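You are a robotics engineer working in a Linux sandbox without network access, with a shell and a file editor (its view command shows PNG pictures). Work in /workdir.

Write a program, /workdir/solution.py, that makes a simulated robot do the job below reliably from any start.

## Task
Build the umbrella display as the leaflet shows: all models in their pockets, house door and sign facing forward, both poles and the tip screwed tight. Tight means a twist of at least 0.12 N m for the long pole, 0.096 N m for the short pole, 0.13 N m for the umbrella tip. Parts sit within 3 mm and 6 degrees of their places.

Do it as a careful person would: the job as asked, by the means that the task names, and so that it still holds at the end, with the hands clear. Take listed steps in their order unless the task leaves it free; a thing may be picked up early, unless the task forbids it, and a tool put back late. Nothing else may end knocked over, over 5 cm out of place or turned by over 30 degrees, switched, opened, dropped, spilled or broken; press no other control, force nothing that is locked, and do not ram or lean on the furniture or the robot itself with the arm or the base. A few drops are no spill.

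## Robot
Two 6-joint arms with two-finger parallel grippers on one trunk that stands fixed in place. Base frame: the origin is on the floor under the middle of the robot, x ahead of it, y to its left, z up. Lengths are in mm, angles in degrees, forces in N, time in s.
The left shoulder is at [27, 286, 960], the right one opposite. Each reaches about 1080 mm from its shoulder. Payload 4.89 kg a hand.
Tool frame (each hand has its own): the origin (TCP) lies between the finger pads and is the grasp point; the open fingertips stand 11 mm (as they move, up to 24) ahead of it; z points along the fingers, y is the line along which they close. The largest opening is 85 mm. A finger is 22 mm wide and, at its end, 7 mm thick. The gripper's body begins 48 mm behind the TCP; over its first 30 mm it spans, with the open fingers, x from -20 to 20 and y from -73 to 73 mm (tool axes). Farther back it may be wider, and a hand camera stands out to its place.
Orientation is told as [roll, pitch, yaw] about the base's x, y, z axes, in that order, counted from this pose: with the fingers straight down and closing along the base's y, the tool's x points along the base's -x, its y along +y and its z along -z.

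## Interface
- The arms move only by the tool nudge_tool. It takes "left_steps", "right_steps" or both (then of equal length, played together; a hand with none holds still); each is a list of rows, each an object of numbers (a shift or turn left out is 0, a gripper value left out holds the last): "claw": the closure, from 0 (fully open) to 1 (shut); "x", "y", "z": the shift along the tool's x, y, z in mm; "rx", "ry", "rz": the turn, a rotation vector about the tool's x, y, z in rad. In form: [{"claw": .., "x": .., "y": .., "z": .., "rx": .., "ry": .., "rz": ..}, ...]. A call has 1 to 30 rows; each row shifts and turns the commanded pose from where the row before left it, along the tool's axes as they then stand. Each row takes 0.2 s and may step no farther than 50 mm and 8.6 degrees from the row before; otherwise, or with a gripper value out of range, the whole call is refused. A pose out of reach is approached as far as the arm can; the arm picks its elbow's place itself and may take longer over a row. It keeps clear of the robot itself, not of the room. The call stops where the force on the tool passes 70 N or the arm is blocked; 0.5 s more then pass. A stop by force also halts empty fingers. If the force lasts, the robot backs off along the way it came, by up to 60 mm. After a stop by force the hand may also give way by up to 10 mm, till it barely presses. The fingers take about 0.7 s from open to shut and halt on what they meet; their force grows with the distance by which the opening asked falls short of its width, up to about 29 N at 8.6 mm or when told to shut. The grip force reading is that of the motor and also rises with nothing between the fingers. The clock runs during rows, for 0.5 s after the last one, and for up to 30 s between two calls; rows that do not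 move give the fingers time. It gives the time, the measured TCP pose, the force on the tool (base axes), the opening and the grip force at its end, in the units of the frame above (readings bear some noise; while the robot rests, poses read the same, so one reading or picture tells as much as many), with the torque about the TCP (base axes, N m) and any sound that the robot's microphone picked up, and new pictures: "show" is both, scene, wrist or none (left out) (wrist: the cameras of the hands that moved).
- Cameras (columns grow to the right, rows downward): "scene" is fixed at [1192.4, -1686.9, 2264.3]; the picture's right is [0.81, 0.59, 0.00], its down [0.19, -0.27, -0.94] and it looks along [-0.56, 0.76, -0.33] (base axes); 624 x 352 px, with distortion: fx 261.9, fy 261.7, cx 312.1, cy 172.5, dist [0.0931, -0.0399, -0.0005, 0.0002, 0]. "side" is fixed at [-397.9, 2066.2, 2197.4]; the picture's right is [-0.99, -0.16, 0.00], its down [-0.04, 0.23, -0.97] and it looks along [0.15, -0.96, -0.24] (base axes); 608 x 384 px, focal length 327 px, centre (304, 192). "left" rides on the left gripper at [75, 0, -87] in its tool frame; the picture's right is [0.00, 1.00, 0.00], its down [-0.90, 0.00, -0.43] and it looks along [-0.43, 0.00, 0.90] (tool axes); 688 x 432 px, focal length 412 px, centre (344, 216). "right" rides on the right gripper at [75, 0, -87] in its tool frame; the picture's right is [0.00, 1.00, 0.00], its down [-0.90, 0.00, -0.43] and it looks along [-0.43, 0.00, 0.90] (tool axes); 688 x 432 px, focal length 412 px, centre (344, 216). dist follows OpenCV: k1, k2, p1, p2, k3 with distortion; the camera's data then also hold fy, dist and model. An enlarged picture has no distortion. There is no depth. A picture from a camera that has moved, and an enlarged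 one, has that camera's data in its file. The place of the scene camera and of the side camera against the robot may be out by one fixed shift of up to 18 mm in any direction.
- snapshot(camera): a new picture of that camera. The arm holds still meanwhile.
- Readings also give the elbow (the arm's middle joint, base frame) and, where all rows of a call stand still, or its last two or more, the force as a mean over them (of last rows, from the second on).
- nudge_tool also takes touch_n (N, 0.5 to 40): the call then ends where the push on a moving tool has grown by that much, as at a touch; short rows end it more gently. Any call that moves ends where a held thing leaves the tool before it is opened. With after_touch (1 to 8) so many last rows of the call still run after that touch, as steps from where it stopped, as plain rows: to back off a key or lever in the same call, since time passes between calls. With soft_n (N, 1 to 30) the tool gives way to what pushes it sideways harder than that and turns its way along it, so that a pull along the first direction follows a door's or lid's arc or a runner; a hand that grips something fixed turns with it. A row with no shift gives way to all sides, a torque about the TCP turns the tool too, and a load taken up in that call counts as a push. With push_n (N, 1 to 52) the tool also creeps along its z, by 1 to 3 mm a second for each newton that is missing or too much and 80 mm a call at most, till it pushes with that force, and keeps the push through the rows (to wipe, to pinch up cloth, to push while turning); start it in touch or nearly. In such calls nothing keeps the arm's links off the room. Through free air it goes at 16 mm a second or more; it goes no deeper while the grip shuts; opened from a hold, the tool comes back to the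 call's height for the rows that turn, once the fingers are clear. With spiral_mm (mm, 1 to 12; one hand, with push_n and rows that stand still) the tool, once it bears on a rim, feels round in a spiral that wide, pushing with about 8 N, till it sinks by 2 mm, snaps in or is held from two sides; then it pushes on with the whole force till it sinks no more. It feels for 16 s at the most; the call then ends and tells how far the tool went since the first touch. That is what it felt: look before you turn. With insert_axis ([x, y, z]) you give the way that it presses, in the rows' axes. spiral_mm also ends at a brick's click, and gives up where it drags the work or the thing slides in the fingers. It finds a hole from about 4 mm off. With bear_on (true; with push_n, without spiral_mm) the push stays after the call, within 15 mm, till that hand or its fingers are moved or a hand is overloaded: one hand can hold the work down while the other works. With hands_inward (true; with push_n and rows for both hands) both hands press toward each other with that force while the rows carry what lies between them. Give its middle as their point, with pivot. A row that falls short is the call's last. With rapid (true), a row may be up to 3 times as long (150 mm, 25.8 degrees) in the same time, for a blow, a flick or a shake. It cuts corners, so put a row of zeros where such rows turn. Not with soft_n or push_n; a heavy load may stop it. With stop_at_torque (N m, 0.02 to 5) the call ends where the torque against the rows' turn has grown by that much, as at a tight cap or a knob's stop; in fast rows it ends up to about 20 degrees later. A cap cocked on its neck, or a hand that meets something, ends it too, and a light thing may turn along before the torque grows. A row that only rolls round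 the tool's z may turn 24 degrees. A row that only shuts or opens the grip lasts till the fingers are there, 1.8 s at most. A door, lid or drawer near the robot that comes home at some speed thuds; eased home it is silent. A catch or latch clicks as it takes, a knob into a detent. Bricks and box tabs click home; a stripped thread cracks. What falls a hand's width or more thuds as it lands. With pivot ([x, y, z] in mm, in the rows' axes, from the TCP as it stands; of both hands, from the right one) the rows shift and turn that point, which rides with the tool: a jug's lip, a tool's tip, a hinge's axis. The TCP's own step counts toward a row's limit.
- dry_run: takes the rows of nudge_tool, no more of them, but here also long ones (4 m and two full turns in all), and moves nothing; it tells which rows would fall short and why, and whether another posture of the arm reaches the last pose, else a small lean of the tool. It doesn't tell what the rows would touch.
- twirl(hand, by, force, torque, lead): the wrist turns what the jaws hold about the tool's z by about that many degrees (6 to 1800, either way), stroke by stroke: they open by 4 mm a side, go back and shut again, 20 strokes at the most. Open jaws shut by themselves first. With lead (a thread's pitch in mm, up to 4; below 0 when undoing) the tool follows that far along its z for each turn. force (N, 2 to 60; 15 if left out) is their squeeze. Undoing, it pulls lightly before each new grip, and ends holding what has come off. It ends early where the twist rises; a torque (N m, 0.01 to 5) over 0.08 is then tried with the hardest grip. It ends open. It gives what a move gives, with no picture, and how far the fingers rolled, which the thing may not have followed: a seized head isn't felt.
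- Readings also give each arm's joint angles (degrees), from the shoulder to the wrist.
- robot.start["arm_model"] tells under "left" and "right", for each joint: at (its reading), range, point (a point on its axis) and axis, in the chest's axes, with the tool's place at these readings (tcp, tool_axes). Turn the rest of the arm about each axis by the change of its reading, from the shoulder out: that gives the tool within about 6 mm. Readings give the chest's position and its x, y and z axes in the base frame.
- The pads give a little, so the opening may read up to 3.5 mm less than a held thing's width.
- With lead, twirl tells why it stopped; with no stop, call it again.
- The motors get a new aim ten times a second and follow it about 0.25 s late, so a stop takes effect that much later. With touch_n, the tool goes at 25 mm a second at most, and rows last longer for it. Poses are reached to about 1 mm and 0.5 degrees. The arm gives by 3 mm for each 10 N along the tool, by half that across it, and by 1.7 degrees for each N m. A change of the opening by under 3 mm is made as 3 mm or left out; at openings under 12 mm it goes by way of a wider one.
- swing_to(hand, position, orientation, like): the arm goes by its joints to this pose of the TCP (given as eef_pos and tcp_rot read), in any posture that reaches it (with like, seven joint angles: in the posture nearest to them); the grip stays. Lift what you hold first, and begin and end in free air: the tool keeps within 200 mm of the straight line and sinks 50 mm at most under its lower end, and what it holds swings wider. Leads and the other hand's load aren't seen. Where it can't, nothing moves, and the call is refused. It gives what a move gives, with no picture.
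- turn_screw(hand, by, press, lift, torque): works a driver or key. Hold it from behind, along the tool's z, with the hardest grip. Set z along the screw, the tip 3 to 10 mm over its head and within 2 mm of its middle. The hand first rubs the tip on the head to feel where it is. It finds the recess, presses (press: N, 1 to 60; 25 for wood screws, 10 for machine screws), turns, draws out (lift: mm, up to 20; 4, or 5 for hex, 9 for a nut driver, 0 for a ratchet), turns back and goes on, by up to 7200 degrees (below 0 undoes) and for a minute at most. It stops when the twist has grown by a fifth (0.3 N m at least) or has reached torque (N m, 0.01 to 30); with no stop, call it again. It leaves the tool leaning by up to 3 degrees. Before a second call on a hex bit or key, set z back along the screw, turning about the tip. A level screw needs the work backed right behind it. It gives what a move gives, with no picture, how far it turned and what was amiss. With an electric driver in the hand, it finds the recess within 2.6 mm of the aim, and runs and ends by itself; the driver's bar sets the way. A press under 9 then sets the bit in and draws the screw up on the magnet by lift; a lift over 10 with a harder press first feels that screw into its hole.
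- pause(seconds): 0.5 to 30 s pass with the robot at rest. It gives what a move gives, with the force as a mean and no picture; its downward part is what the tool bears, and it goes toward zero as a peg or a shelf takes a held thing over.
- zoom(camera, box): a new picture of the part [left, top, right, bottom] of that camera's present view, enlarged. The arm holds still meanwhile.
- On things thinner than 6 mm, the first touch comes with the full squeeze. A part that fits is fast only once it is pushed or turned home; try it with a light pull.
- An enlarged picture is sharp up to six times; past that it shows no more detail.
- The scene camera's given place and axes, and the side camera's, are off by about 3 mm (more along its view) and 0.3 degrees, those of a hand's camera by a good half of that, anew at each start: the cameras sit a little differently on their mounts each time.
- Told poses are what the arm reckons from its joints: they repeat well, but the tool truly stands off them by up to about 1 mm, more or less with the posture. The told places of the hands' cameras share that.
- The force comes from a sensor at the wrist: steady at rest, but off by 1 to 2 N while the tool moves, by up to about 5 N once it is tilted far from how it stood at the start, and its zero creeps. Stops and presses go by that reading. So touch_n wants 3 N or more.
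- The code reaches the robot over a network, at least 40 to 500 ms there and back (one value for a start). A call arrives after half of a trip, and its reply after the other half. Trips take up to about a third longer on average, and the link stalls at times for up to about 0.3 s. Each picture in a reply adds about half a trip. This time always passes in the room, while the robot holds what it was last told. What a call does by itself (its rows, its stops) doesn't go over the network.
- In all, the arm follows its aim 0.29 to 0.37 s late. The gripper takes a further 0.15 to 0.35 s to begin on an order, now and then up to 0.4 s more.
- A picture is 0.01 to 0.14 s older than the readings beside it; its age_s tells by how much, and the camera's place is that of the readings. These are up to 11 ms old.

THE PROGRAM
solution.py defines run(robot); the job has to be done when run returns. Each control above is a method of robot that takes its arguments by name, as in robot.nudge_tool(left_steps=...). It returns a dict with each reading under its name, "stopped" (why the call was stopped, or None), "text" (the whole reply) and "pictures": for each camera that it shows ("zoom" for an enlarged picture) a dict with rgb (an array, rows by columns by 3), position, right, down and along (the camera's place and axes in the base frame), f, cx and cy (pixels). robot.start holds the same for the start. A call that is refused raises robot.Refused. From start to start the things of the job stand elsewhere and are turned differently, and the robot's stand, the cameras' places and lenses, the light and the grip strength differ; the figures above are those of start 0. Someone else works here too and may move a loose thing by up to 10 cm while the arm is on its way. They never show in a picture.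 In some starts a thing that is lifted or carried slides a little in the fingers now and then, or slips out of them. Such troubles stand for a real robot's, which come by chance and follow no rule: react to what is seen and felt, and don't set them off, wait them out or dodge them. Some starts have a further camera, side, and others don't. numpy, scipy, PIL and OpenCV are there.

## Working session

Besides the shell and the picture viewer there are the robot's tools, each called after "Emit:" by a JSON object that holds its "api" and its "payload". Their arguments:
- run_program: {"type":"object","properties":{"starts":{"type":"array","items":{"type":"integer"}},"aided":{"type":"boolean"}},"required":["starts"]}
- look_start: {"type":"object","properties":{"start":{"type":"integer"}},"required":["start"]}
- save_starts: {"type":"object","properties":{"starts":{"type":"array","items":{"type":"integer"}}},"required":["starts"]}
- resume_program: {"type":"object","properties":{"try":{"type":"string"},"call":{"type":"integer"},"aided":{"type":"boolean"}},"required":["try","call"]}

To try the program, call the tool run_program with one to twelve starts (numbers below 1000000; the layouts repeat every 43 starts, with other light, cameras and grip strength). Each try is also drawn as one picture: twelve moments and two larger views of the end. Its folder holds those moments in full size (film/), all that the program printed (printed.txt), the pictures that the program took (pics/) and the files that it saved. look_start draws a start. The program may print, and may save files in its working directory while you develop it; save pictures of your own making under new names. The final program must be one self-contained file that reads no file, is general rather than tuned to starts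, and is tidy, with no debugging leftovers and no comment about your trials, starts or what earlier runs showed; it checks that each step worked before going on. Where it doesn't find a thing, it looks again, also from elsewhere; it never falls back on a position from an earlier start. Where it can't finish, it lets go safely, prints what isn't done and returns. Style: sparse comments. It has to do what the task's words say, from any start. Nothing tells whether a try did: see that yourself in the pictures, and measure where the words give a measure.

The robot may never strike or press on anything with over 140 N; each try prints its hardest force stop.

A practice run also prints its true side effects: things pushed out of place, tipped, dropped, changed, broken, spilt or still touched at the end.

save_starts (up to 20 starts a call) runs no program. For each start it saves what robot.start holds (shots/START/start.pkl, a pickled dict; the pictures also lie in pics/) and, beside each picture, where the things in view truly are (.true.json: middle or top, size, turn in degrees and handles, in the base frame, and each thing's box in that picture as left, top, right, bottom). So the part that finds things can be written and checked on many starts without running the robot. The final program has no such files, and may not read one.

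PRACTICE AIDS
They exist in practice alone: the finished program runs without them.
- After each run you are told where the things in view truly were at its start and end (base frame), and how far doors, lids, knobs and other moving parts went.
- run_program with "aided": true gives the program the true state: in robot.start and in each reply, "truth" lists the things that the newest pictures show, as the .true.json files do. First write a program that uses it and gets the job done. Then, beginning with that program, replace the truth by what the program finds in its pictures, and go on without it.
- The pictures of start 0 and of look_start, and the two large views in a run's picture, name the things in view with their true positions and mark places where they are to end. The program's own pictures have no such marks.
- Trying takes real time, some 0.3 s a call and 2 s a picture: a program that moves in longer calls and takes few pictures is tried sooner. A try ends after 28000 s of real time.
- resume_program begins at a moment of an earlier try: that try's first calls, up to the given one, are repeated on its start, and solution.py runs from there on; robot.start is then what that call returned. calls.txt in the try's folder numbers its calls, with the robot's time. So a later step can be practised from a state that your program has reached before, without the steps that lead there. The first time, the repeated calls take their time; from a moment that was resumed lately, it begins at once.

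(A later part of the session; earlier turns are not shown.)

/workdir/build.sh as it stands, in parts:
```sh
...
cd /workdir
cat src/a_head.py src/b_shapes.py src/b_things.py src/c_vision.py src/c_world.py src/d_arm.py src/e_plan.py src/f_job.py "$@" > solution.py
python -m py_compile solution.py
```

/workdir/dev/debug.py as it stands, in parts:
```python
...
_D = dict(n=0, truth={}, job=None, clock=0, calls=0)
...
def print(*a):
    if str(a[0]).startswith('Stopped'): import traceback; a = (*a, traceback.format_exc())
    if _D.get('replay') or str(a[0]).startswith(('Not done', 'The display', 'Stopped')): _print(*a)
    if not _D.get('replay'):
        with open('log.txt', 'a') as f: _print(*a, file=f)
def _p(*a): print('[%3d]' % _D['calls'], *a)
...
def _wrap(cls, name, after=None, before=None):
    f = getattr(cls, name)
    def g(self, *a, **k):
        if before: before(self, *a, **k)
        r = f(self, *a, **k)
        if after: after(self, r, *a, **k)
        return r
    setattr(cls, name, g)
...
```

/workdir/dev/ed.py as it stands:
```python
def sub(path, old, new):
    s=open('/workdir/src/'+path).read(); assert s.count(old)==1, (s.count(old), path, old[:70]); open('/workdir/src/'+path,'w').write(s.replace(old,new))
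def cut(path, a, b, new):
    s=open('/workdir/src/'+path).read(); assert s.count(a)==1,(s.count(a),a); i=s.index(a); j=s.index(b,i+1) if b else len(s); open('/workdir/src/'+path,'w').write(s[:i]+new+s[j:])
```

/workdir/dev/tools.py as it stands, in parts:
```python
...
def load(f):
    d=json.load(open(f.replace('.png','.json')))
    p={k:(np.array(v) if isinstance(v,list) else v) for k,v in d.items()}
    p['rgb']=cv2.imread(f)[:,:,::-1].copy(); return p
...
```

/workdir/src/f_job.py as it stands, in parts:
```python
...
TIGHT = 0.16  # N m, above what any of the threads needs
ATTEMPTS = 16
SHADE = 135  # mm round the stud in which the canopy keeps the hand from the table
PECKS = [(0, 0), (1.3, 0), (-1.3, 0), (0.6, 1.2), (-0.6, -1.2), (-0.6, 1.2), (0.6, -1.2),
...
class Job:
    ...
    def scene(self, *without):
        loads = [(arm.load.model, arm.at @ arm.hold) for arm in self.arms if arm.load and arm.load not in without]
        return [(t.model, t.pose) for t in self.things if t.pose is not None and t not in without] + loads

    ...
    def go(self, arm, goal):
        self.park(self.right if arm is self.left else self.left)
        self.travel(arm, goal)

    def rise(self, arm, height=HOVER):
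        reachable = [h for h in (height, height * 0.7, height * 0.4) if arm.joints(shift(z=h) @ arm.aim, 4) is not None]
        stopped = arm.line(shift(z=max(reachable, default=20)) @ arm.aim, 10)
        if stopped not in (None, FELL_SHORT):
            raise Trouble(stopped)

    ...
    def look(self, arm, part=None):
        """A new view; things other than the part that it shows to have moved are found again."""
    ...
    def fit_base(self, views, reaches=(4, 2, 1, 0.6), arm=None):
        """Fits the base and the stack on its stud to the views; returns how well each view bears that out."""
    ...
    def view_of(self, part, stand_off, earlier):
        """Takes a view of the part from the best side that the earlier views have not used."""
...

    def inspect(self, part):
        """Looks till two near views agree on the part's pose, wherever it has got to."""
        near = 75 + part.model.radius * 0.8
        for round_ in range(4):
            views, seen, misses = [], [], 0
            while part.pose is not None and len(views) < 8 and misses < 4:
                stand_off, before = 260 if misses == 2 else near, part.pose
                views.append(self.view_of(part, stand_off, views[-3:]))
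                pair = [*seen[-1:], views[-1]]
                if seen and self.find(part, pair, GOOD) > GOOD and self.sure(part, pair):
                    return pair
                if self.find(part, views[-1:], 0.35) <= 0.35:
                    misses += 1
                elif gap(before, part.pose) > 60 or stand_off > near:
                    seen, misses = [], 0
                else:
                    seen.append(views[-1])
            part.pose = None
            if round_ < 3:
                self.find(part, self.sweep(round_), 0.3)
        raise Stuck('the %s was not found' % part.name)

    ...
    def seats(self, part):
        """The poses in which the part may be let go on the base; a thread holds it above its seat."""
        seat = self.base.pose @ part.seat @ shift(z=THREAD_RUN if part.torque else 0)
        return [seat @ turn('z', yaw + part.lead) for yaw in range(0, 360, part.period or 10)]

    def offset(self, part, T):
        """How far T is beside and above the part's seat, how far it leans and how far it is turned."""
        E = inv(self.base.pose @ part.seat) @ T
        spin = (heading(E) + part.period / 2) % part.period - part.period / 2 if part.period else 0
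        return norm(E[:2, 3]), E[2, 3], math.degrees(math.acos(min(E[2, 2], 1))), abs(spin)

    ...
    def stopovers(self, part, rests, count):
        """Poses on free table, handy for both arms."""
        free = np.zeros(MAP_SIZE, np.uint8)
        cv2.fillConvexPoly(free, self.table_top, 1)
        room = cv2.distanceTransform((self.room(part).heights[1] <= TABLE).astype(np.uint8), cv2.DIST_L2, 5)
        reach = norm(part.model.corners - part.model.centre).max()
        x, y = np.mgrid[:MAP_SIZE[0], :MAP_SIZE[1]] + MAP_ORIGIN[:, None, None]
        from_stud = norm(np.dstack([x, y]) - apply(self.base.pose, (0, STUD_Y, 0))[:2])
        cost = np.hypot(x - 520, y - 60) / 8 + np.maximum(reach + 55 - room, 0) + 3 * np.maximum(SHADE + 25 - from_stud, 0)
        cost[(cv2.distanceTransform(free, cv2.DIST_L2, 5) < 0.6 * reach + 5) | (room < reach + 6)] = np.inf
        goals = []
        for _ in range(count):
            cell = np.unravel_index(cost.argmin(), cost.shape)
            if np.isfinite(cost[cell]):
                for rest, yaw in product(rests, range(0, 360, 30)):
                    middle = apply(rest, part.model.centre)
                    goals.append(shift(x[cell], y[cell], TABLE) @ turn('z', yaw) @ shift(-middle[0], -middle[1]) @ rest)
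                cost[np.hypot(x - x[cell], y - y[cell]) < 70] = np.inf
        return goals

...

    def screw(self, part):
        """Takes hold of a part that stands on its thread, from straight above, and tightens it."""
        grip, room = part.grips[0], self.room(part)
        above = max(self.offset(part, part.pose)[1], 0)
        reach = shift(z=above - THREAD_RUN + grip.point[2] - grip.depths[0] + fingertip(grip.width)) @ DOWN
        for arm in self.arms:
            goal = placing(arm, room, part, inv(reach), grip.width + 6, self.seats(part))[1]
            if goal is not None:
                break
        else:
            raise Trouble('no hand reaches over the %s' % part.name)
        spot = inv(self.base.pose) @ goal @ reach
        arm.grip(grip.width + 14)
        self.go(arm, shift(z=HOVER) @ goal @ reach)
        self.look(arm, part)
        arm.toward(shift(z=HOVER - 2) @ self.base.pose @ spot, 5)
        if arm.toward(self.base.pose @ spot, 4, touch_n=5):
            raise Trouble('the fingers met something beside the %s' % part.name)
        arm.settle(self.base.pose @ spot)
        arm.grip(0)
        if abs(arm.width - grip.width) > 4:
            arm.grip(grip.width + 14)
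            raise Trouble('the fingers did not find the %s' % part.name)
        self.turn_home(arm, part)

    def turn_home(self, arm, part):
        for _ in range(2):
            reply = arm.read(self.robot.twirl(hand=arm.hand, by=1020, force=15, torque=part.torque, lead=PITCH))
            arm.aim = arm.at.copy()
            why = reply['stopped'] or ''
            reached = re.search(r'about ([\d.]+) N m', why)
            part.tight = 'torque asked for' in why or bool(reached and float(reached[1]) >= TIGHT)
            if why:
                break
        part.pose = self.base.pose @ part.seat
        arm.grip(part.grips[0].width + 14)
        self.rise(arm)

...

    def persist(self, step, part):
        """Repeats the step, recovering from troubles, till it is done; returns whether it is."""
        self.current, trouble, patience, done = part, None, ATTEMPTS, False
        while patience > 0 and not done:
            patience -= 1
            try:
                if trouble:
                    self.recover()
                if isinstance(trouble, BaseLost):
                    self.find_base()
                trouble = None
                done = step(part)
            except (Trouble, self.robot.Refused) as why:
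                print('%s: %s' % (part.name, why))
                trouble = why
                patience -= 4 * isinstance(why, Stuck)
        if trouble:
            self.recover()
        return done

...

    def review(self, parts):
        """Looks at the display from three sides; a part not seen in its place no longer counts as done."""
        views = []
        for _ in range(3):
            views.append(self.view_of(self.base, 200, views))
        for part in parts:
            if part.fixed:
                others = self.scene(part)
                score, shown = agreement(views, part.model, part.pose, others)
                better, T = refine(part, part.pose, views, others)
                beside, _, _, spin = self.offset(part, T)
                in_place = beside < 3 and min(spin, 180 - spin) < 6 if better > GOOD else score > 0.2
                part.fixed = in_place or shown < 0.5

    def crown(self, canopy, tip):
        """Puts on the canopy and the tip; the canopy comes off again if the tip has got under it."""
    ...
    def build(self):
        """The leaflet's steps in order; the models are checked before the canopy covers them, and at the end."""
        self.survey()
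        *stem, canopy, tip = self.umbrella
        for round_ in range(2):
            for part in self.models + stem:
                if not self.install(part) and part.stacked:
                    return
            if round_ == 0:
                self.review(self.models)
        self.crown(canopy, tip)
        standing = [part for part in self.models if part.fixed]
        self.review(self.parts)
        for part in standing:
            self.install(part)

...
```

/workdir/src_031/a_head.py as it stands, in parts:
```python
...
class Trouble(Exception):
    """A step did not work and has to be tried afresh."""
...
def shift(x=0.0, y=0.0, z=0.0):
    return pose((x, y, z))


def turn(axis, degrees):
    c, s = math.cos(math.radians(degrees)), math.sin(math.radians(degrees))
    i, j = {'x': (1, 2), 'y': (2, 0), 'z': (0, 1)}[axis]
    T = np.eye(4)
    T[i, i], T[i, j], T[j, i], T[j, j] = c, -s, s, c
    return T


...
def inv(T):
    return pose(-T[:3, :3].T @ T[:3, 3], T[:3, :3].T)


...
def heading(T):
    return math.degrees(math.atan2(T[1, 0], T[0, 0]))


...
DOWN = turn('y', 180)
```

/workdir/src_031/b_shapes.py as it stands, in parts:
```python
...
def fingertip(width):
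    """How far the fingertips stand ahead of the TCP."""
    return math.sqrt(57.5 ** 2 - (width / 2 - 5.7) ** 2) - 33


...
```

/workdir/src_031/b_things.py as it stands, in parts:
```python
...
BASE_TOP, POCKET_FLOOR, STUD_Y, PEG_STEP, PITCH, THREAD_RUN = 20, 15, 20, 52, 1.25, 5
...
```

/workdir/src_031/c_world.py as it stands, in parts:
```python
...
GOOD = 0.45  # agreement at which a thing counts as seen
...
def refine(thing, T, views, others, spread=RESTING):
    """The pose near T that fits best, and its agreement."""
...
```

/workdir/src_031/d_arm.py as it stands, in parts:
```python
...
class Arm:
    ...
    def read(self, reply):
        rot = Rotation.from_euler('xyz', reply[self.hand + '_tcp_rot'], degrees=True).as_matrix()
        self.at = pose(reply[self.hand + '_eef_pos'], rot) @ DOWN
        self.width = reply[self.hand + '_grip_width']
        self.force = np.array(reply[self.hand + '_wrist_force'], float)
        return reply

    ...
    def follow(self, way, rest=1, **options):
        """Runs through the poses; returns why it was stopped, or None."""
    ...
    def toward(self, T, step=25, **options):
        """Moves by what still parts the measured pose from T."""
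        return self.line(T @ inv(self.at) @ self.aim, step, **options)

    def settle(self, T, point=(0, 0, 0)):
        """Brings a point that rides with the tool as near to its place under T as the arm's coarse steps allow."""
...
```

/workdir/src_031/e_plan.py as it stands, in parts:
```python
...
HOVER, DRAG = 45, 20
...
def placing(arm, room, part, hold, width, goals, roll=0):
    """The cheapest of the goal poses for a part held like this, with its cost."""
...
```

Emit:
{"api": "run_program", "payload": {"starts": [110,111,112,113,114,115,116,117,129,130,131,132], "aided": true}}

```text
start 110: the program ran to its end; ended at 1202 s after 419 calls; force stops 0; side effects: none; picture: runs/031_start110/film.png
truly, at the start (base frame, mm): display house middle [867.0, -48.0, 763.0], turned 12.0 degrees; display boat middle [603.0, -175.0, 755.0], turned -168.0 degrees; display car middle [601.0, 141.0, 755.0], turned -143.0 degrees; display sign middle [626.0, 408.0, 760.0], turned 19.0 degrees; foot ring middle [664.0, -115.0, 745.0], turned 134.0 degrees; umbrella canopy middle [832.0, 384.0, 768.0], turned 0.0 degrees; long pole middle [751.0, -158.0, 789.0], turned -77.0 degrees; short pole middle [739.0, -107.0, 788.0], turned -77.0 degrees; umbrella tip middle [698.0, -96.0, 749.0], turned -8.0 degrees; display base middle [770.0, 105.0, 759.0], turned -90.0 degrees; memory stick middle [725.0, 525.0, 773.0], turned -90.0 degrees; antenna middle [795.0, 525.0, 778.0], turned -90.0 degrees; driving monitor middle [695.0, 580.0, 768.0], turned -90.0 degrees; plug-in holder middle [760.0, 558.0, 750.0], turned -90.0 degrees; driving monitor middle [760.0, 580.0, 768.0], turned -90.0 degrees; pole board middle [739.0, -107.0, 753.0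], turned -77.0 degrees
truly, at the end (base frame, mm): display house middle [803.0, 159.0, 777.0], turned -90.0 degrees; display car middle [745.0, 105.0, 769.0], turned -90.0 degrees; display sign middle [701.0, 105.0, 774.0], turned -90.0 degrees; umbrella canopy middle [791.0, 106.0, 880.0], turned -90.0 degrees; umbrella tip middle [790.0, 105.0, 923.0], turned 166.0 degrees; driving monitor middle [695.0, 580.0, 768.0], turned -90.0 degrees
The display is built.

start 111: the program ran to its end; ended at 1357 s after 479 calls; force stops 0; side effects: none; picture: runs/031_start111/film.png
truly, at the start (base frame, mm): display house middle [748.0, -83.0, 763.0], turned 132.0 degrees; display boat middle [591.0, -159.0, 755.0], turned -129.0 degrees; display car middle [922.0, 128.0, 755.0], turned 61.0 degrees; display sign middle [628.0, 278.0, 760.0], turned -67.0 degrees; foot ring middle [581.0, 52.0, 745.0], turned -33.0 degrees; umbrella canopy middle [838.0, 357.0, 768.0], turned 139.0 degrees; long pole middle [863.0, -163.0, 789.0], turned -87.0 degrees; short pole middle [860.0, -111.0, 788.0], turned -87.0 degrees; umbrella tip middle [639.0, 170.0, 749.0], turned -7.0 degrees; display base middle [770.0, 105.0, 759.0], turned -90.0 degrees
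truly, at the end (base frame, mm): display house middle [802.0, 159.0, 777.0], turned -91.0 degrees; display boat middle [804.0, 53.0, 769.0], turned -90.0 degrees; display car middle [744.0, 105.0, 769.0], turned -90.0 degrees; display sign middle [701.0, 105.0, 774.0], turned -90.0 degrees; foot ring middle [790.0, 105.0, 765.0], turned -2.0 degrees; umbrella canopy middle [790.0, 105.0, 880.0], turned 90.0 degrees; umbrella tip middle [790.0, 105.0, 923.0], turned 158.0 degrees; driving monitor middle [695.0, 580.0, 768.0], turned -90.0 degrees
The display is built.

start 112: the program ran to its end; ended at 1529 s after 507 calls; force stops 0; side effects: none; picture: runs/031_start112/film.png
truly, at the start (base frame, mm): display house middle [694.0, -158.0, 763.0], turned -151.0 degrees; display boat middle [596.0, -142.0, 755.0], turned -117.0 degrees; display car middle [673.0, -279.0, 755.0], turned -162.0 degrees; display sign middle [580.0, 215.0, 760.0], turned 72.0 degrees; foot ring middle [600.0, -214.0, 745.0], turned 41.0 degrees; umbrella canopy middle [851.0, 268.0, 768.0], turned -9.0 degrees; long pole middle [773.0, -271.0, 789.0], turned -87.0 degrees; short pole middle [770.0, -219.0, 788.0], turned -87.0 degrees; umbrella tip middle [725.0, -229.0, 749.0], turned -133.0 degrees; display base middle [720.0, 5.0, 759.0], turned -90.0 degrees; pole board middle [770.0, -219.0, 753.0], turned -87.0 degrees
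truly, at the end (base frame, mm): display house middle [752.0, 59.0, 777.0], turned -90.0 degrees; display boat middle [754.0, -46.0, 769.0], turned -90.0 degrees; display car middle [694.0, 6.0, 769.0], turned -90.0 degrees; display sign middle [651.0, 5.0, 774.0], turned -90.0 degrees; foot ring middle [740.0, 5.0, 765.0], turned 65.0 degrees; umbrella canopy middle [741.0, 6.0, 880.0], turned -96.0 degrees; umbrella tip middle [740.0, 5.0, 923.0], turned 113.0 degrees; driving monitor middle [645.0, 480.0, 768.0], turned -90.0 degrees
Not done: canopy

start 113: the program ran to its end; ended at 1479 s after 428 calls; force stops 0; side effects: none; picture: runs/031_start113/film.png
truly, at the start (base frame, mm): display house middle [680.0, -148.0, 763.0], turned 93.0 degrees; display boat middle [570.0, -128.0, 755.0], turned -62.0 degrees; display car middle [522.0, 28.0, 755.0], turned -40.0 degrees; display sign middle [568.0, 369.0, 760.0], turned 141.0 degrees; foot ring middle [572.0, 256.0, 745.0], turned 47.0 degrees; umbrella canopy middle [796.0, 309.0, 768.0], turned -75.0 degrees; long pole middle [764.0, -223.0, 789.0], turned -90.0 degrees; short pole middle [764.0, -171.0, 788.0], turned -90.0 degrees; umbrella tip middle [799.0, -133.0, 751.0], turned 33.0 degrees; memory stick middle [675.0, 475.0, 773.0], turned -90.0 degrees; display base middle [720.0, 55.0, 759.0], turned -90.0 degrees; antenna middle [745.0, 475.0, 778.0], turned -90.0 degrees; pole board middle [764.0, -171.0, 753.0], turned -90.0 degrees; driving monitor middle [645.0, 530.0, 768.0], turned -90.0 degrees; plug-in holder middle [710.0, 508.0, 750.0], turned -90.0 degrees; driving monitor middle [710.0, 530.0, 768.0], turned -90.0 degrees
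truly, at the end (base frame, mm): display house middle [753.0, 109.0, 777.0], turned -90.0 degrees; display boat middle [754.0, 3.0, 769.0], turned -90.0 degrees; display car middle [694.0, 55.0, 769.0], turned -90.0 degrees; display sign middle [651.0, 55.0, 774.0], turned -90.0 degrees; umbrella canopy middle [740.0, 55.0, 879.0], turned -90.0 degrees; umbrella tip middle [740.0, 55.0, 923.0], turned 144.0 degrees
The display is built.

start 114: the program ran to its end; ended at 1212 s after 394 calls; force stops 0; side effects: none; picture: runs/031_start114/film.png
truly, at the start (base frame, mm): display house middle [579.0, -58.0, 763.0], turned 102.0 degrees; display boat middle [875.0, 150.0, 755.0], turned 25.0 degrees; display car middle [713.0, -16.0, 755.0], turned -42.0 degrees; display sign middle [552.0, 170.0, 760.0], turned -133.0 degrees; foot ring middle [556.0, 426.0, 745.0], turned 73.0 degrees; umbrella canopy middle [709.0, 448.0, 768.0], turned 55.0 degrees; long pole middle [790.0, -62.0, 789.0], turned -90.0 degrees; short pole middle [790.0, -10.0, 788.0], turned -90.0 degrees; display base middle [720.0, 205.0, 759.0], turned -90.0 degrees; pole board middle [790.0, -10.0, 753.0], turned -90.0 degrees; antenna middle [745.0, 625.0, 778.0], turned -90.0 degrees; plug-in holder middle [710.0, 658.0, 750.0], turned -90.0 degrees; driving monitor middle [645.0, 680.0, 768.0], turned -90.0 degrees; driving monitor middle [710.0, 680.0, 768.0], turned -90.0 degrees; driving monitor middle [775.0, 680.0, 768.0], turned -90.0 degrees; leaflet middle [1030.0, 166.0, 873.0], turned -88.0 degrees
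truly, at the end (base frame, mm): display house middle [752.0, 260.0, 777.0], turned -90.0 degrees; display boat middle [754.0, 154.0, 769.0], turned -90.0 degrees; display car middle [694.0, 205.0, 769.0], turned -89.0 degrees; display sign middle [651.0, 205.0, 774.0], turned -90.0 degrees; foot ring middle [740.0, 205.0, 765.0], turned -73.0 degrees; umbrella canopy middle [740.0, 206.0, 879.0], turned 91.0 degrees; umbrella tip middle [740.0, 205.0, 923.0], turned 157.0 degrees; driving monitor middle [645.0, 680.0, 768.0], turned -90.0 degrees
The display is built.

start 115: the program ran to its end; ended at 1783 s after 554 calls; force stops 0; side effects: none; picture: runs/031_start115/film.png
truly, at the start (base frame, mm): display house middle [589.0, 83.0, 763.0], turned 51.0 degrees; display boat middle [617.0, -136.0, 755.0], turned 160.0 degrees; display car middle [715.0, -70.0, 755.0], turned -43.0 degrees; display sign middle [640.0, 192.0, 760.0], turned 86.0 degrees; foot ring middle [589.0, 159.0, 745.0], turned -110.0 degrees; umbrella canopy middle [745.0, 384.0, 768.0], turned -16.0 degrees; long pole middle [829.0, -168.0, 789.0], turned -90.0 degrees; short pole middle [829.0, -116.0, 788.0], turned -90.0 degrees; umbrella tip middle [602.0, -44.0, 749.0], turned -176.0 degrees; pole board middle [829.0, -116.0, 753.0], turned -90.0 degrees; display base middle [770.0, 105.0, 759.0], turned -90.0 degrees; memory stick middle [725.0, 525.0, 773.0], turned -90.0 degrees
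truly, at the end (base frame, mm): display house middle [802.0, 159.0, 777.0], turned -90.0 degrees; display boat middle [804.0, 53.0, 769.0], turned -90.0 degrees; display car middle [744.0, 105.0, 769.0], turned -90.0 degrees; display sign middle [701.0, 105.0, 774.0], turned -90.0 degrees; foot ring middle [790.0, 105.0, 765.0], turned -143.0 degrees; umbrella canopy middle [790.0, 105.0, 879.0], turned 87.0 degrees; long pole middle [790.0, 105.0, 809.0], turned -85.0 degrees; umbrella tip middle [790.0, 105.0, 923.0], turned -57.0 degrees; driving monitor middle [695.0, 580.0, 768.0], turned -90.0 degrees
The display is built.

start 116: the program ran to its end; ended at 1296 s after 384 calls; force stops 0; side effects: none; picture: runs/031_start116/film.png
truly, at the start (base frame, mm): display house middle [914.0, 169.0, 763.0], turned -147.0 degrees; display boat middle [715.0, -14.0, 755.0], turned -96.0 degrees; display car middle [736.0, -71.0, 755.0], turned -7.0 degrees; display sign middle [625.0, 370.0, 760.0], turned -113.0 degrees; foot ring middle [612.0, 218.0, 745.0], turned -145.0 degrees; umbrella canopy middle [815.0, 390.0, 768.0], turned 27.0 degrees; long pole middle [832.0, -133.0, 789.0], turned -91.0 degrees; short pole middle [833.0, -81.0, 788.0], turned -91.0 degrees; umbrella tip middle [562.0, 35.0, 749.0], turned -71.0 degrees; memory stick middle [725.0, 575.0, 773.0], turned -90.0 degrees; display base middle [770.0, 155.0, 759.0], turned -90.0 degrees; driving monitor middle [695.0, 630.0, 768.0], turned -90.0 degrees; plug-in holder middle [760.0, 608.0, 750.0], turned -90.0 degrees; pole board middle [833.0, -81.0, 753.0], turned -91.0 degrees; driving monitor middle [760.0, 630.0, 768.0], turned -90.0 degrees
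truly, at the end (base frame, mm): display house middle [802.0, 209.0, 777.0], turned -90.0 degrees; display boat middle [804.0, 103.0, 769.0], turned -90.0 degrees; display car middle [745.0, 155.0, 769.0], turned -90.0 degrees; display sign middle [702.0, 155.0, 774.0], turned -90.0 degrees; foot ring middle [790.0, 155.0, 765.0], turned 172.0 degrees; umbrella canopy middle [791.0, 155.0, 880.0], turned -90.0 degrees; umbrella tip middle [790.0, 155.0, 923.0], turned 170.0 degrees; driving monitor middle [695.0, 630.0, 768.0], turned -90.0 degrees
The display is built.

start 117: the program ran to its end; ended at 1245 s after 397 calls; force stops 0; side effects: none; picture: runs/031_start117/film.png
truly, at the start (base frame, mm): display house middle [562.0, 152.0, 763.0], turned 28.0 degrees; display boat middle [631.0, -62.0, 755.0], turned 60.0 degrees; display car middle [545.0, -132.0, 755.0], turned 55.0 degrees; display sign middle [578.0, 376.0, 760.0], turned 107.0 degrees; foot ring middle [588.0, 239.0, 745.0], turned -100.0 degrees; umbrella canopy middle [774.0, 402.0, 768.0], turned -143.0 degrees; long pole middle [776.0, -124.0, 789.0], turned -115.0 degrees; short pole middle [798.0, -77.0, 788.0], turned -115.0 degrees; umbrella tip middle [531.0, -58.0, 749.0], turned -163.0 degrees; display base middle [720.0, 155.0, 759.0], turned -90.0 degrees; memory stick middle [675.0, 575.0, 773.0], turned -90.0 degrees; antenna middle [745.0, 575.0, 778.0], turned -90.0 degrees; driving monitor middle [645.0, 630.0, 768.0], turned -90.0 degrees; plug-in holder middle [710.0, 608.0, 750.0], turned -90.0 degrees; pole board middle [798.0, -77.0, 753.0], turned -115.0 degrees; driving monitor middle [710.0, 630.0, 768.0], turned -90.0 degrees
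truly, at the end (base frame, mm): display house middle [751.0, 210.0, 777.0], turned -90.0 degrees; display boat middle [754.0, 104.0, 769.0], turned -90.0 degrees; display car middle [694.0, 156.0, 769.0], turned -90.0 degrees; display sign middle [651.0, 156.0, 774.0], turned -90.0 degrees; umbrella canopy middle [740.0, 156.0, 879.0], turned 83.0 degrees; umbrella tip middle [740.0, 156.0, 923.0], turned 155.0 degrees; driving monitor middle [645.0, 630.0, 768.0], turned -90.0 degrees
Not done: canopy

start 129: the program ran to its end; ended at 1334 s after 422 calls; force stops 0; side effects: none; picture: runs/031_start129/film.png
truly, at the start (base frame, mm): display house middle [889.0, -81.0, 763.0], turned -31.0 degrees; display boat middle [614.0, -132.0, 755.0], turned -130.0 degrees; display car middle [618.0, 133.0, 755.0], turned 160.0 degrees; display sign middle [587.0, 315.0, 760.0], turned -137.0 degrees; foot ring middle [638.0, -65.0, 745.0], turned -6.0 degrees; umbrella canopy middle [798.0, 382.0, 768.0], turned -161.0 degrees; long pole middle [763.0, -153.0, 789.0], turned -106.0 degrees; short pole middle [777.0, -103.0, 788.0], turned -106.0 degrees; umbrella tip middle [787.0, -215.0, 755.0], turned 27.0 degrees; memory stick middle [725.0, 525.0, 773.0], turned -90.0 degrees; antenna middle [795.0, 525.0, 778.0], turned -90.0 degrees; plug-in holder middle [760.0, 558.0, 750.0], turned -90.0 degrees; driving monitor middle [695.0, 580.0, 768.0], turned -90.0 degrees; driving monitor middle [760.0, 580.0, 768.0], turned -90.0 degrees; display base middle [770.0, 105.0, 759.0], turned -90.0 degrees; driving monitor middle [825.0, 580.0, 768.0], turned -90.0 degrees
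truly, at the end (base frame, mm): display house middle [802.0, 159.0, 777.0], turned -90.0 degrees; display boat middle [805.0, 53.0, 769.0], turned -90.0 degrees; display car middle [744.0, 105.0, 769.0], turned -90.0 degrees; display sign middle [701.0, 105.0, 774.0], turned -90.0 degrees; foot ring middle [791.0, 105.0, 765.0], turned 23.0 degrees; umbrella canopy middle [790.0, 105.0, 880.0], turned 92.0 degrees; umbrella tip middle [790.0, 105.0, 923.0], turned 34.0 degrees; driving monitor middle [695.0, 580.0, 768.0], turned -90.0 degrees
The display is built.

start 130: the program ran to its end; ended at 1342 s after 437 calls; force stops 0; side effects: none; picture: runs/031_start130/film.png
truly, at the start (base frame, mm): display house middle [609.0, 105.0, 763.0], turned 81.0 degrees; display boat middle [590.0, -33.0, 755.0], turned -162.0 degrees; display car middle [686.0, -97.0, 755.0], turned 104.0 degrees; display sign middle [581.0, 419.0, 760.0], turned 118.0 degrees; foot ring middle [607.0, 196.0, 745.0], turned -34.0 degrees; umbrella canopy middle [776.0, 376.0, 768.0], turned -97.0 degrees; long pole middle [865.0, -107.0, 789.0], turned -92.0 degrees; short pole middle [867.0, -55.0, 788.0], turned -92.0 degrees; umbrella tip middle [710.0, 27.0, 749.0], turned 19.0 degrees; memory stick middle [725.0, 575.0, 773.0], turned -90.0 degrees; antenna middle [795.0, 575.0, 778.0], turned -90.0 degrees; display base middle [770.0, 155.0, 759.0], turned -90.0 degrees; driving monitor middle [695.0, 630.0, 768.0], turned -90.0 degrees; driving monitor middle [760.0, 630.0, 768.0], turned -90.0 degrees; plug-in holder middle [760.0, 608.0, 750.0], turned -90.0 degrees
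truly, at the end (base frame, mm): display house middle [802.0, 209.0, 777.0], turned -90.0 degrees; display boat middle [805.0, 103.0, 769.0], turned -90.0 degrees; display car middle [745.0, 155.0, 769.0], turned -90.0 degrees; display sign middle [701.0, 155.0, 774.0], turned -90.0 degrees; foot ring middle [791.0, 155.0, 765.0], turned 17.0 degrees; umbrella canopy middle [791.0, 155.0, 880.0], turned -90.0 degrees; umbrella tip middle [791.0, 155.0, 923.0], turned 135.0 degrees; driving monitor middle [695.0, 630.0, 768.0], turned -90.0 degrees
The display is built.

start 131: the program ran to its end; ended at 1185 s after 410 calls; force stops 0; side effects: none; picture: runs/031_start131/film.png
truly, at the start (base frame, mm): display house middle [439.0, -112.0, 763.0], turned -123.0 degrees; display car middle [609.0, 102.0, 755.0], turned -124.0 degrees; display sign middle [667.0, 169.0, 760.0], turned 114.0 degrees; foot ring middle [780.0, 277.0, 745.0], turned 155.0 degrees; umbrella canopy middle [890.0, 93.0, 768.0], turned -123.0 degrees; long pole middle [595.0, -306.0, 789.0], turned -119.0 degrees; short pole middle [621.0, -260.0, 788.0], turned -119.0 degrees; leaflet middle [845.0, -300.0, 873.0], turned -139.0 degrees; pole board middle [621.0, -260.0, 753.0], turned -119.0 degrees; display base middle [689.0, -46.0, 759.0], turned -135.0 degrees
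truly, at the end (base frame, mm): display house middle [751.0, -31.0, 777.0], turned -135.0 degrees; display boat middle [677.0, -107.0, 769.0], turned -135.0 degrees; display car middle [671.0, -28.0, 769.0], turned -135.0 degrees; display sign middle [641.0, 2.0, 774.0], turned -135.0 degrees; foot ring middle [704.0, -61.0, 765.0], turned 135.0 degrees; umbrella canopy middle [704.0, -61.0, 880.0], turned -134.0 degrees; umbrella tip middle [704.0, -60.0, 923.0], turned 151.0 degrees
The display is built.

start 132: the program ran to its end; ended at 1249 s after 437 calls; force stops 0; side effects: none; picture: runs/031_start132/film.png
truly, at the start (base frame, mm): display house middle [798.0, -251.0, 763.0], turned -93.0 degrees; display boat middle [508.0, -138.0, 755.0], turned -145.0 degrees; display car middle [467.0, -22.0, 755.0], turned -18.0 degrees; display sign middle [466.0, 159.0, 760.0], turned -93.0 degrees; foot ring middle [615.0, 204.0, 745.0], turned 172.0 degrees; umbrella canopy middle [620.0, 336.0, 768.0], turned 179.0 degrees; long pole middle [627.0, -199.0, 789.0], turned -102.0 degrees; short pole middle [638.0, -148.0, 788.0], turned -102.0 degrees; antenna middle [645.0, 475.0, 778.0], turned -90.0 degrees; leaflet middle [878.0, 72.0, 873.0], turned -86.0 degrees; pole board middle [638.0, -148.0, 753.0], turned -102.0 degrees; driving monitor middle [675.0, 530.0, 768.0], turned -90.0 degrees; display base middle [620.0, 55.0, 759.0], turned -90.0 degrees; plug-in holder middle [610.0, 508.0, 750.0], turned -90.0 degrees; driving monitor middle [610.0, 530.0, 768.0], turned -90.0 degrees; driving monitor middle [545.0, 530.0, 768.0], turned -90.0 degrees
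truly, at the end (base frame, mm): display house middle [652.0, 110.0, 777.0], turned -90.0 degrees; display boat middle [654.0, 4.0, 769.0], turned -90.0 degrees; display car middle [595.0, 55.0, 769.0], turned -90.0 degrees; display sign middle [551.0, 55.0, 774.0], turned -90.0 degrees; umbrella canopy middle [641.0, 55.0, 879.0], turned 87.0 degrees; umbrella tip middle [640.0, 56.0, 923.0], turned 145.0 degrees; driving monitor middle [545.0, 530.0, 768.0], turned -90.0 degrees; driving monitor middle [610.0, 530.0, 768.0], turned -90.0 degrees; plug-in holder middle [610.0, 508.0, 750.0], turned -90.0 degrees; driving monitor middle [675.0, 530.0, 768.0], turned -90.0 degrees
The display is built.
```

```bash
cd /workdir && python - <<'EOF'
import pickle,glob
def recs(run):
    out=[]
    with open(run+'/replies.pkl','rb') as f:
        while True:
            try: out.append(pickle.load(f))
            except EOFError: return out
w=lambda a:(a+180)%360-180
for run in sorted(glob.glob('/workdir/runs/03[01]_*')+glob.glob('/workdir/runs/026_*'))+['/workdir/runs/027_start87']:
    r=recs(run); tw=[i for i,x in enumerate(r) if x[0]=='twirl' and x[1]['torque']==0.18]
    if not tw: continue
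    def yaw(name,rng):
        for i in rng:
            t={x['name']:x for x in r[i][2].get('truth',[])}
            if name in t and (r[i][0]=='snapshot'): return t[name]['yaw']
    def ch(name):
        lo=max(i for i,x in enumerate(r) if x[0]=='twirl' and x[1]['torque']==0.21)
        a,b=yaw(name,range(tw[0],lo,-1)),yaw(name,range(len(r)-1,tw[-1],-1))
        return None if a is None or b is None else w(b-a)
    ends=[r[i][2] for q in (0.22,0.21,0.18) for i in [max(i for i,x in enumerate(r) if x[0]=='twirl' and x[1]['torque']==q)]]
    print(run[14:], 'can',ch('umbrella canopy'),'short',ch('short pole'),'long',ch('long pole'),'ring',ch('foot ring'),[ (e.get('fingers rolled'),e.get('strokes')) for e in ends])
print(ends[-1]['text'][:900])
EOF
```

```text
026_start52 can -3.0 short -2.0 long None ring -1.0 [(435.0, 6), (421.0, 5), (448.0, 5)]
026_start53 can -3.0 short -2.0 long -2.0 ring 0.0 [(437.0, 5), (412.0, 5), (482.0, 6)]
026_start54 can -1.0 short None long 0.0 ring 0.0 [(413.0, 5), (419.0, 5), (413.0, 5)]
026_start55 can -2.0 short -3.0 long -1.0 ring -1.0 [(442.0, 5), (417.0, 5), (422.0, 5)]
026_start56 can 0.0 short 0.0 long 0.0 ring 0.0 [(444.0, 5), (418.0, 5), (415.0, 5)]
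026_start57 can -4.0 short -3.0 long -3.0 ring 0.0 [(435.0, 6), (416.0, 5), (410.0, 5)]
026_start58 can -4.0 short -3.0 long None ring 0.0 [(417.0, 5), (417.0, 5), (420.0, 5)]
026_start59 can -1.0 short None long None ring 0.0 [(443.0, 5), (412.0, 5), (418.0, 5)]
026_start60 can -5.0 short -4.0 long -2.0 ring 0.0 [(418.0, 5), (413.0, 6), (444.0, 5)]
026_start61 can -3.0 short -3.0 long None ring 0.0 [(438.0, 5), (413.0, 5), (412.0, 5)]
026_start62 can -7.0 short None long None ring 0.0 [(419.0, 5), (413.0, 6), (413.0, 5)]
026_start63 can -7.0 short -8.0 long -3.0 ring 0.0 [(415.0, 5), (420.0, 6), (414.0, 5)]
030_start100 can -5.0 short None long None ring 0.0 [(426.0, 5), (413.0, 5), (425.0, 5)]
030_start103 can -5.0 short -4.0 long None ring 0.0 [(416.0, 5), (425.0, 5), (436.0, 6)]
030_start104 can -4.0 short -4.0 long None ring 0.0 [(420.0, 5), (414.0, 5), (414.0, 5)]
030_start105 can -1.0 short None long -1.0 ring 0.0 [(417.0, 5), (417.0, 6), (411.0, 5)]
030_start106 can -1.0 short -2.0 long -2.0 ring None [(447.0, 5), (416.0, 5), (416.0, 5)]
030_start107 can -3.0 short None long None ring None [(443.0, 5), (418.0, 5), (423.0, 5)]
030_start99 can -2.0 short -2.0 long -2.0 ring 0.0 [(438.0, 5), (412.0, 6), (413.0, 5)]
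031_start110 can -2.0 short -3.0 long -3.0 ring 0.0 [(416.0, 5), (416.0, 5), (455.0, 5)]
031_start111 can -2.0 short None long -1.0 ring 0.0 [(444.0, 5), (413.0, 6), (451.0, 5)]
031_start112 can -8.0 short None long -5.0 ring 0.0 [(416.0, 5), (415.0, 5), (415.0, 5)]
031_start113 can -3.0 short -3.0 long -3.0 ring 0.0 [(419.0, 5), (413.0, 5), (439.0, 6)]
031_start114 can -2.0 short -2.0 long -3.0 ring 0.0 [(450.0, 5), (412.0, 6), (443.0, 6)]
031_start115 can -6.0 short -6.0 long -4.0 ring 0.0 [(426.0, 5), (416.0, 5), (416.0, 5)]
031_start116 can -2.0 short -2.0 long -3.0 ring 0.0 [(434.0, 5), (461.0, 6), (446.0, 5)]
031_start117 can -10.0 short -9.0 long -10.0 ring 0.0 [(443.0, 5), (417.0, 5), (451.0, 5)]
031_start129 can -1.0 short -1.0 long -1.0 ring 0.0 [(453.0, 5), (425.0, 6), (410.0, 5)]
031_start130 can -3.0 short -3.0 long -3.0 ring 0.0 [(415.0, 5), (415.0, 5), (410.0, 5)]
031_start131 can -2.0 short None long None ring 0.0 [(417.0, 5), (417.0, 5), (422.0, 5)]
031_start132 can -5.0 short None long None ring 0.0 [(420.0, 5), (471.0, 5), (458.0, 5)]
027_start87 can -15.0 short None long None ring 0.0 [(424.0, 5), (412.0, 7), (456.0, 5)]
clock: 1880.7
left_eef_pos: [790.0, 154.8, 937.7]
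left_tcp_rot: [-0.5, -0.8, 7.0]
left_wrist_force: [-0.1, -0.1, -0.6]
left_mean force: [-0.31, 0.26, -0.57]
left_wrist_torque: [0.02, -0.04, 0.02]
left_grip_width: 26.0
left_grip_force: 0.1
left_joint angles: [10.0, 41.6, 0.0, 63.2, 105.7, 89.8, 17.0]
left_elbow: [336.0, 363.9, 1277.8]
right_eef_pos: [399.9, -620.4, 1099.0]
right_tcp_rot: [0.0, -0.1, -25.1]
right_wrist_force: [0.1, 0.1, -0.7]
right_mean force: [-0.07, 0.09, -0.71]
right_wrist_torque: [-0.02, 0.0, -0.01]
right_grip_width: 32.8
right_grip_force: 0.2
right_joint angles: [-50.4, -16.4, 0.0, 110.4, 94.0, 89.9, -25.4]
right_elbow: [-11.1, -322.9, 1368.0]
chest position: [-0.0, 0.1, 960.0]
chest axes: [[1.0, 0.0, 0.0], [0.0, 1.0, 0.0], [0.0, 0.0, 1.0]]
fingers rolled: 456.0
strokes: 5
stopped: the twist at the wrist rose to the torque asked for
```

```bash
cd /workdir && cat > /tmp/e1.py <<'EOF'
exec(open('/workdir/dev/ed.py').read())
sub('f_job.py', '''        cost = np.hypot(x - 520, y - 60) / 8 + np.maximum(reach + 55 - room, 0) + 3 * np.maximum(SHADE + 25 - from_stud, 0)
''', '''        cost = np.hypot(x - 520, y - 60) / 8 + np.maximum(reach + 55 - room, 0)
        cost += 3 * np.maximum(SHADE + 25 - from_stud, 0)
''')
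cut('f_job.py', '    def screw(self', '        for _ in range(2):\n            reply', '''    def grip_in_place(self, part):
        """Takes hold of a part that stands on the stud, from straight above; returns the arm."""
        grip, room = part.grips[0], self.room(part)
        above = max(self.offset(part, part.pose)[1], 0) - THREAD_RUN * bool(part.torque)
        reach = shift(z=above + grip.point[2] - grip.depths[0] + fingertip(grip.width)) @ DOWN
        for arm in self.arms:
            goal = placing(arm, room, part, inv(reach), grip.width + 6, self.seats(part))[1]
            if goal is not None:
                break
        else:
            raise Trouble('no hand reaches over the %s' % part.name)
        spot = inv(self.base.pose) @ goal @ reach
        arm.grip(grip.width + 14)
        self.go(arm, shift(z=HOVER) @ goal @ reach)
        self.look(arm, part)
        arm.toward(shift(z=HOVER - 2) @ self.base.pose @ spot, 5)
        if arm.toward(self.base.pose @ spot, 4, touch_n=5):
            raise Trouble('the fingers met something beside the %s' % part.name)
        arm.settle(self.base.pose @ spot)
        arm.grip(0)
        if abs(arm.width - grip.width) > 4:
            arm.grip(grip.width + 14)
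            raise Trouble('the fingers did not find the %s' % part.name)
        return arm

    def screw(self, part):
        arm = self.grip_in_place(part)
''')
sub('f_job.py', '''    def persist(self''', '''    def square_up(self, part):
        """Turns a part back that the poles have dragged round; returns whether there is no more to be done."""
        part.fixed = False
        views = self.overview()
        self.fit_base(views)
        score, T = refine(part, part.pose, views, self.scene(part))
        seat = self.base.pose @ part.seat
        spin = heading(inv(seat) @ T) if score > GOOD else heading(inv(seat) @ part.pose)
        part.pose, part.fixed = seat @ turn('z', spin), True
        error = 90 - (spin + 90) % 180
        if abs(error) < 3 or score < GOOD:
            return True
        arm = self.grip_in_place(part)
        way = [arm.aim @ turn('z', -error * k / 8) for k in range(1, 9)]
        clamped = arm.follow(way, stop_at_torque=LOOSE)
        arm.grip(part.grips[0].width + 14)
        self.rise(arm)
        return bool(clamped)

    def persist(self''')
sub('f_job.py', "ATTEMPTS = 16\n", "LOOSE = 0.05  # N m, too little to undo one\nATTEMPTS = 16\n")
sub('f_job.py', '''    def review(self, parts):
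        """Looks at the display from three sides; a part not seen in its place no longer counts as done."""
        views = []
        for _ in range(3):
            views.append(self.view_of(self.base, 200, views))
        for part in parts:''', '''    def review(self, parts):
        """A part that is not seen in its place no longer counts as done."""
        views = self.overview()
        for part in parts:''')
sub('f_job.py', '''    def inspect(self''', '''    def overview(self):
        """Views of the display from three sides."""
        views = []
        for _ in range(3):
            views.append(self.view_of(self.base, 200, views))
        return views

    def inspect(self''')
sub('f_job.py', '''        self.crown(canopy, tip)
''', '''        self.crown(canopy, tip)
        if tip.fixed:
            self.persist(self.square_up, canopy)
''')
EOF
python /tmp/e1.py && cat > dev/x_sq.py <<'EOF'


def _yaws(): return [(n[-6:], _D['truth'][n]['yaw']) for n in ('display base', 'long pole', 'short pole', 'umbrella canopy', 'umbrella tip') if n in _D['truth']]
_wrap(Job, 'square_up', lambda j, r, p: _p('SQUARE', r, 'est spin %.1f' % heading(inv(j.base.pose @ p.seat) @ p.pose), _yaws()))
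_wrap(Job, 'review', lambda j, r, p: _p('REVIEW', _yaws()))
_nudge = Arm.nudge
def _nudge2(self, rows, **o):
    r = _nudge(self, rows, **o)
    if 'stop_at_torque' in o or _D.get('nxt'): _p('  TURN', r['stopped'], r[self.hand + '_wrist_torque'], r[self.hand + '_tcp_rot'])
    return r
Arm.nudge = _nudge2
_wrap(Job, 'grip_in_place', lambda j, r, p: p.wide and _p('  GRIPPED', r.width, heading(r.at), r.force))
EOF
./build.sh dev/debug.py dev/x_sq.py; sed -n '/def screw/,/def recover/p' src/f_job.py
```

```text
    def screw(self, part):
        arm = self.grip_in_place(part)
        for _ in range(2):
            reply = arm.read(self.robot.twirl(hand=arm.hand, by=1020, force=15, torque=part.torque, lead=PITCH))
            arm.aim = arm.at.copy()
            why = reply['stopped'] or ''
            reached = re.search(r'about ([\d.]+) N m', why)
            part.tight = 'torque asked for' in why or bool(reached and float(reached[1]) >= TIGHT)
            if why:
                break
        part.pose = self.base.pose @ part.seat
        arm.grip(part.grips[0].width + 14)
        self.rise(arm)

    def recover(self):
```

Emit:
{"api": "run_program", "payload": {"starts": [112,117,62,63], "aided": true}}

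```text
start 112: the program ran to its end; ended at 1488 s after 507 calls; force stops 0; side effects: none; picture: runs/032_start112/film.png
truly, at the start (base frame, mm): display house middle [694.0, -158.0, 763.0], turned -151.0 degrees; display boat middle [596.0, -142.0, 755.0], turned -117.0 degrees; display car middle [673.0, -279.0, 755.0], turned -162.0 degrees; display sign middle [580.0, 215.0, 760.0], turned 72.0 degrees; foot ring middle [600.0, -214.0, 745.0], turned 41.0 degrees; umbrella canopy middle [851.0, 268.0, 768.0], turned -9.0 degrees; long pole middle [773.0, -271.0, 789.0], turned -87.0 degrees; short pole middle [770.0, -219.0, 788.0], turned -87.0 degrees; umbrella tip middle [725.0, -229.0, 749.0], turned -133.0 degrees; display base middle [720.0, 5.0, 759.0], turned -90.0 degrees; pole board middle [770.0, -219.0, 753.0], turned -87.0 degrees
truly, at the end (base frame, mm): display house middle [751.0, 60.0, 777.0], turned -90.0 degrees; display boat middle [754.0, -46.0, 769.0], turned -90.0 degrees; display car middle [693.0, 5.0, 769.0], turned -90.0 degrees; display sign middle [650.0, 6.0, 774.0], turned -90.0 degrees; foot ring middle [740.0, 6.0, 765.0], turned 71.0 degrees; umbrella canopy middle [740.0, 6.0, 880.0], turned -94.0 degrees; umbrella tip middle [740.0, 6.0, 923.0], turned 24.0 degrees; driving monitor middle [645.0, 480.0, 768.0], turned -90.0 degrees
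The display is built.

start 117: the program ran to its end; ended at 1335 s after 448 calls; force stops 0; side effects: none; picture: runs/032_start117/film.png
truly, at the start (base frame, mm): display house middle [562.0, 152.0, 763.0], turned 28.0 degrees; display boat middle [631.0, -62.0, 755.0], turned 60.0 degrees; display car middle [545.0, -132.0, 755.0], turned 55.0 degrees; display sign middle [578.0, 376.0, 760.0], turned 107.0 degrees; foot ring middle [588.0, 239.0, 745.0], turned -100.0 degrees; umbrella canopy middle [774.0, 402.0, 768.0], turned -143.0 degrees; long pole middle [776.0, -124.0, 789.0], turned -115.0 degrees; short pole middle [798.0, -77.0, 788.0], turned -115.0 degrees; umbrella tip middle [531.0, -58.0, 749.0], turned -163.0 degrees; display base middle [720.0, 155.0, 759.0], turned -90.0 degrees; memory stick middle [675.0, 575.0, 773.0], turned -90.0 degrees; antenna middle [745.0, 575.0, 778.0], turned -90.0 degrees; driving monitor middle [645.0, 630.0, 768.0], turned -90.0 degrees; plug-in holder middle [710.0, 608.0, 750.0], turned -90.0 degrees; pole board middle [798.0, -77.0, 753.0], turned -115.0 degrees; driving monitor middle [710.0, 630.0, 768.0], turned -90.0 degrees
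truly, at the end (base frame, mm): display house middle [751.0, 210.0, 777.0], turned -90.0 degrees; display boat middle [754.0, 104.0, 769.0], turned -89.0 degrees; display car middle [694.0, 156.0, 769.0], turned -90.0 degrees; display sign middle [650.0, 156.0, 774.0], turned -90.0 degrees; foot ring middle [739.0, 156.0, 765.0], turned -141.0 degrees; umbrella canopy middle [739.0, 155.0, 880.0], turned 89.0 degrees; umbrella tip middle [739.0, 156.0, 923.0], turned 152.0 degrees; driving monitor middle [645.0, 630.0, 768.0], turned -90.0 degrees
The display is built.

start 62: the program ran to its end; ended at 1296 s after 472 calls; force stops 0; side effects: none; picture: runs/032_start62/film.png
truly, at the start (base frame, mm): display house middle [444.0, -167.0, 763.0], turned -94.0 degrees; display boat middle [463.0, 118.0, 755.0], turned 59.0 degrees; display car middle [381.0, -60.0, 755.0], turned -5.0 degrees; display sign middle [665.0, 320.0, 760.0], turned -123.0 degrees; foot ring middle [535.0, 270.0, 745.0], turned -146.0 degrees; umbrella canopy middle [801.0, 193.0, 768.0], turned 15.0 degrees; short pole middle [514.0, -202.0, 788.0], turned -132.0 degrees; pole board middle [514.0, -202.0, 753.0], turned -132.0 degrees; leaflet middle [835.0, -174.0, 873.0], turned -145.0 degrees; display base middle [619.0, 25.0, 759.0], turned -135.0 degrees
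truly, at the end (base frame, mm): display house middle [679.0, 41.0, 777.0], turned -135.0 degrees; display boat middle [606.0, -36.0, 769.0], turned -135.0 degrees; display car middle [600.0, 43.0, 769.0], turned -135.0 degrees; display sign middle [570.0, 74.0, 774.0], turned -135.0 degrees; foot ring middle [633.0, 11.0, 765.0], turned -162.0 degrees; umbrella canopy middle [633.0, 11.0, 880.0], turned 43.0 degrees; umbrella tip middle [633.0, 11.0, 923.0], turned 170.0 degrees
The display is built.

start 63: the program ran to its end; ended at 1324 s after 528 calls; force stops 0; side effects: none; picture: runs/032_start63/film.png
truly, at the start (base frame, mm): display house middle [657.0, -13.0, 763.0], turned 109.0 degrees; display boat middle [733.0, -12.0, 755.0], turned -123.0 degrees; display car middle [619.0, 198.0, 755.0], turned -143.0 degrees; display sign middle [609.0, 366.0, 760.0], turned -158.0 degrees; foot ring middle [591.0, -66.0, 745.0], turned -155.0 degrees; umbrella canopy middle [827.0, 389.0, 768.0], turned -90.0 degrees; long pole middle [834.0, -89.0, 789.0], turned -115.0 degrees; short pole middle [856.0, -42.0, 788.0], turned -115.0 degrees; umbrella tip middle [806.0, -51.0, 749.0], turned -15.0 degrees; display base middle [770.0, 155.0, 759.0], turned -90.0 degrees; memory stick middle [725.0, 575.0, 773.0], turned -90.0 degrees; antenna middle [795.0, 575.0, 778.0], turned -90.0 degrees; driving monitor middle [695.0, 630.0, 768.0], turned -90.0 degrees; plug-in holder middle [760.0, 608.0, 750.0], turned -90.0 degrees; driving monitor middle [760.0, 630.0, 768.0], turned -90.0 degrees; driving monitor middle [825.0, 630.0, 768.0], turned -90.0 degrees
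truly, at the end (base frame, mm): display house middle [802.0, 209.0, 777.0], turned -90.0 degrees; display boat middle [804.0, 103.0, 769.0], turned -90.0 degrees; display car middle [744.0, 155.0, 769.0], turned -90.0 degrees; display sign middle [701.0, 155.0, 774.0], turned -90.0 degrees; foot ring middle [789.0, 155.0, 765.0], turned -127.0 degrees; umbrella canopy middle [790.0, 155.0, 880.0], turned -90.0 degrees; umbrella tip middle [790.0, 155.0, 923.0], turned 124.0 degrees; driving monitor middle [695.0, 630.0, 768.0], turned -90.0 degrees
The display is built.
```

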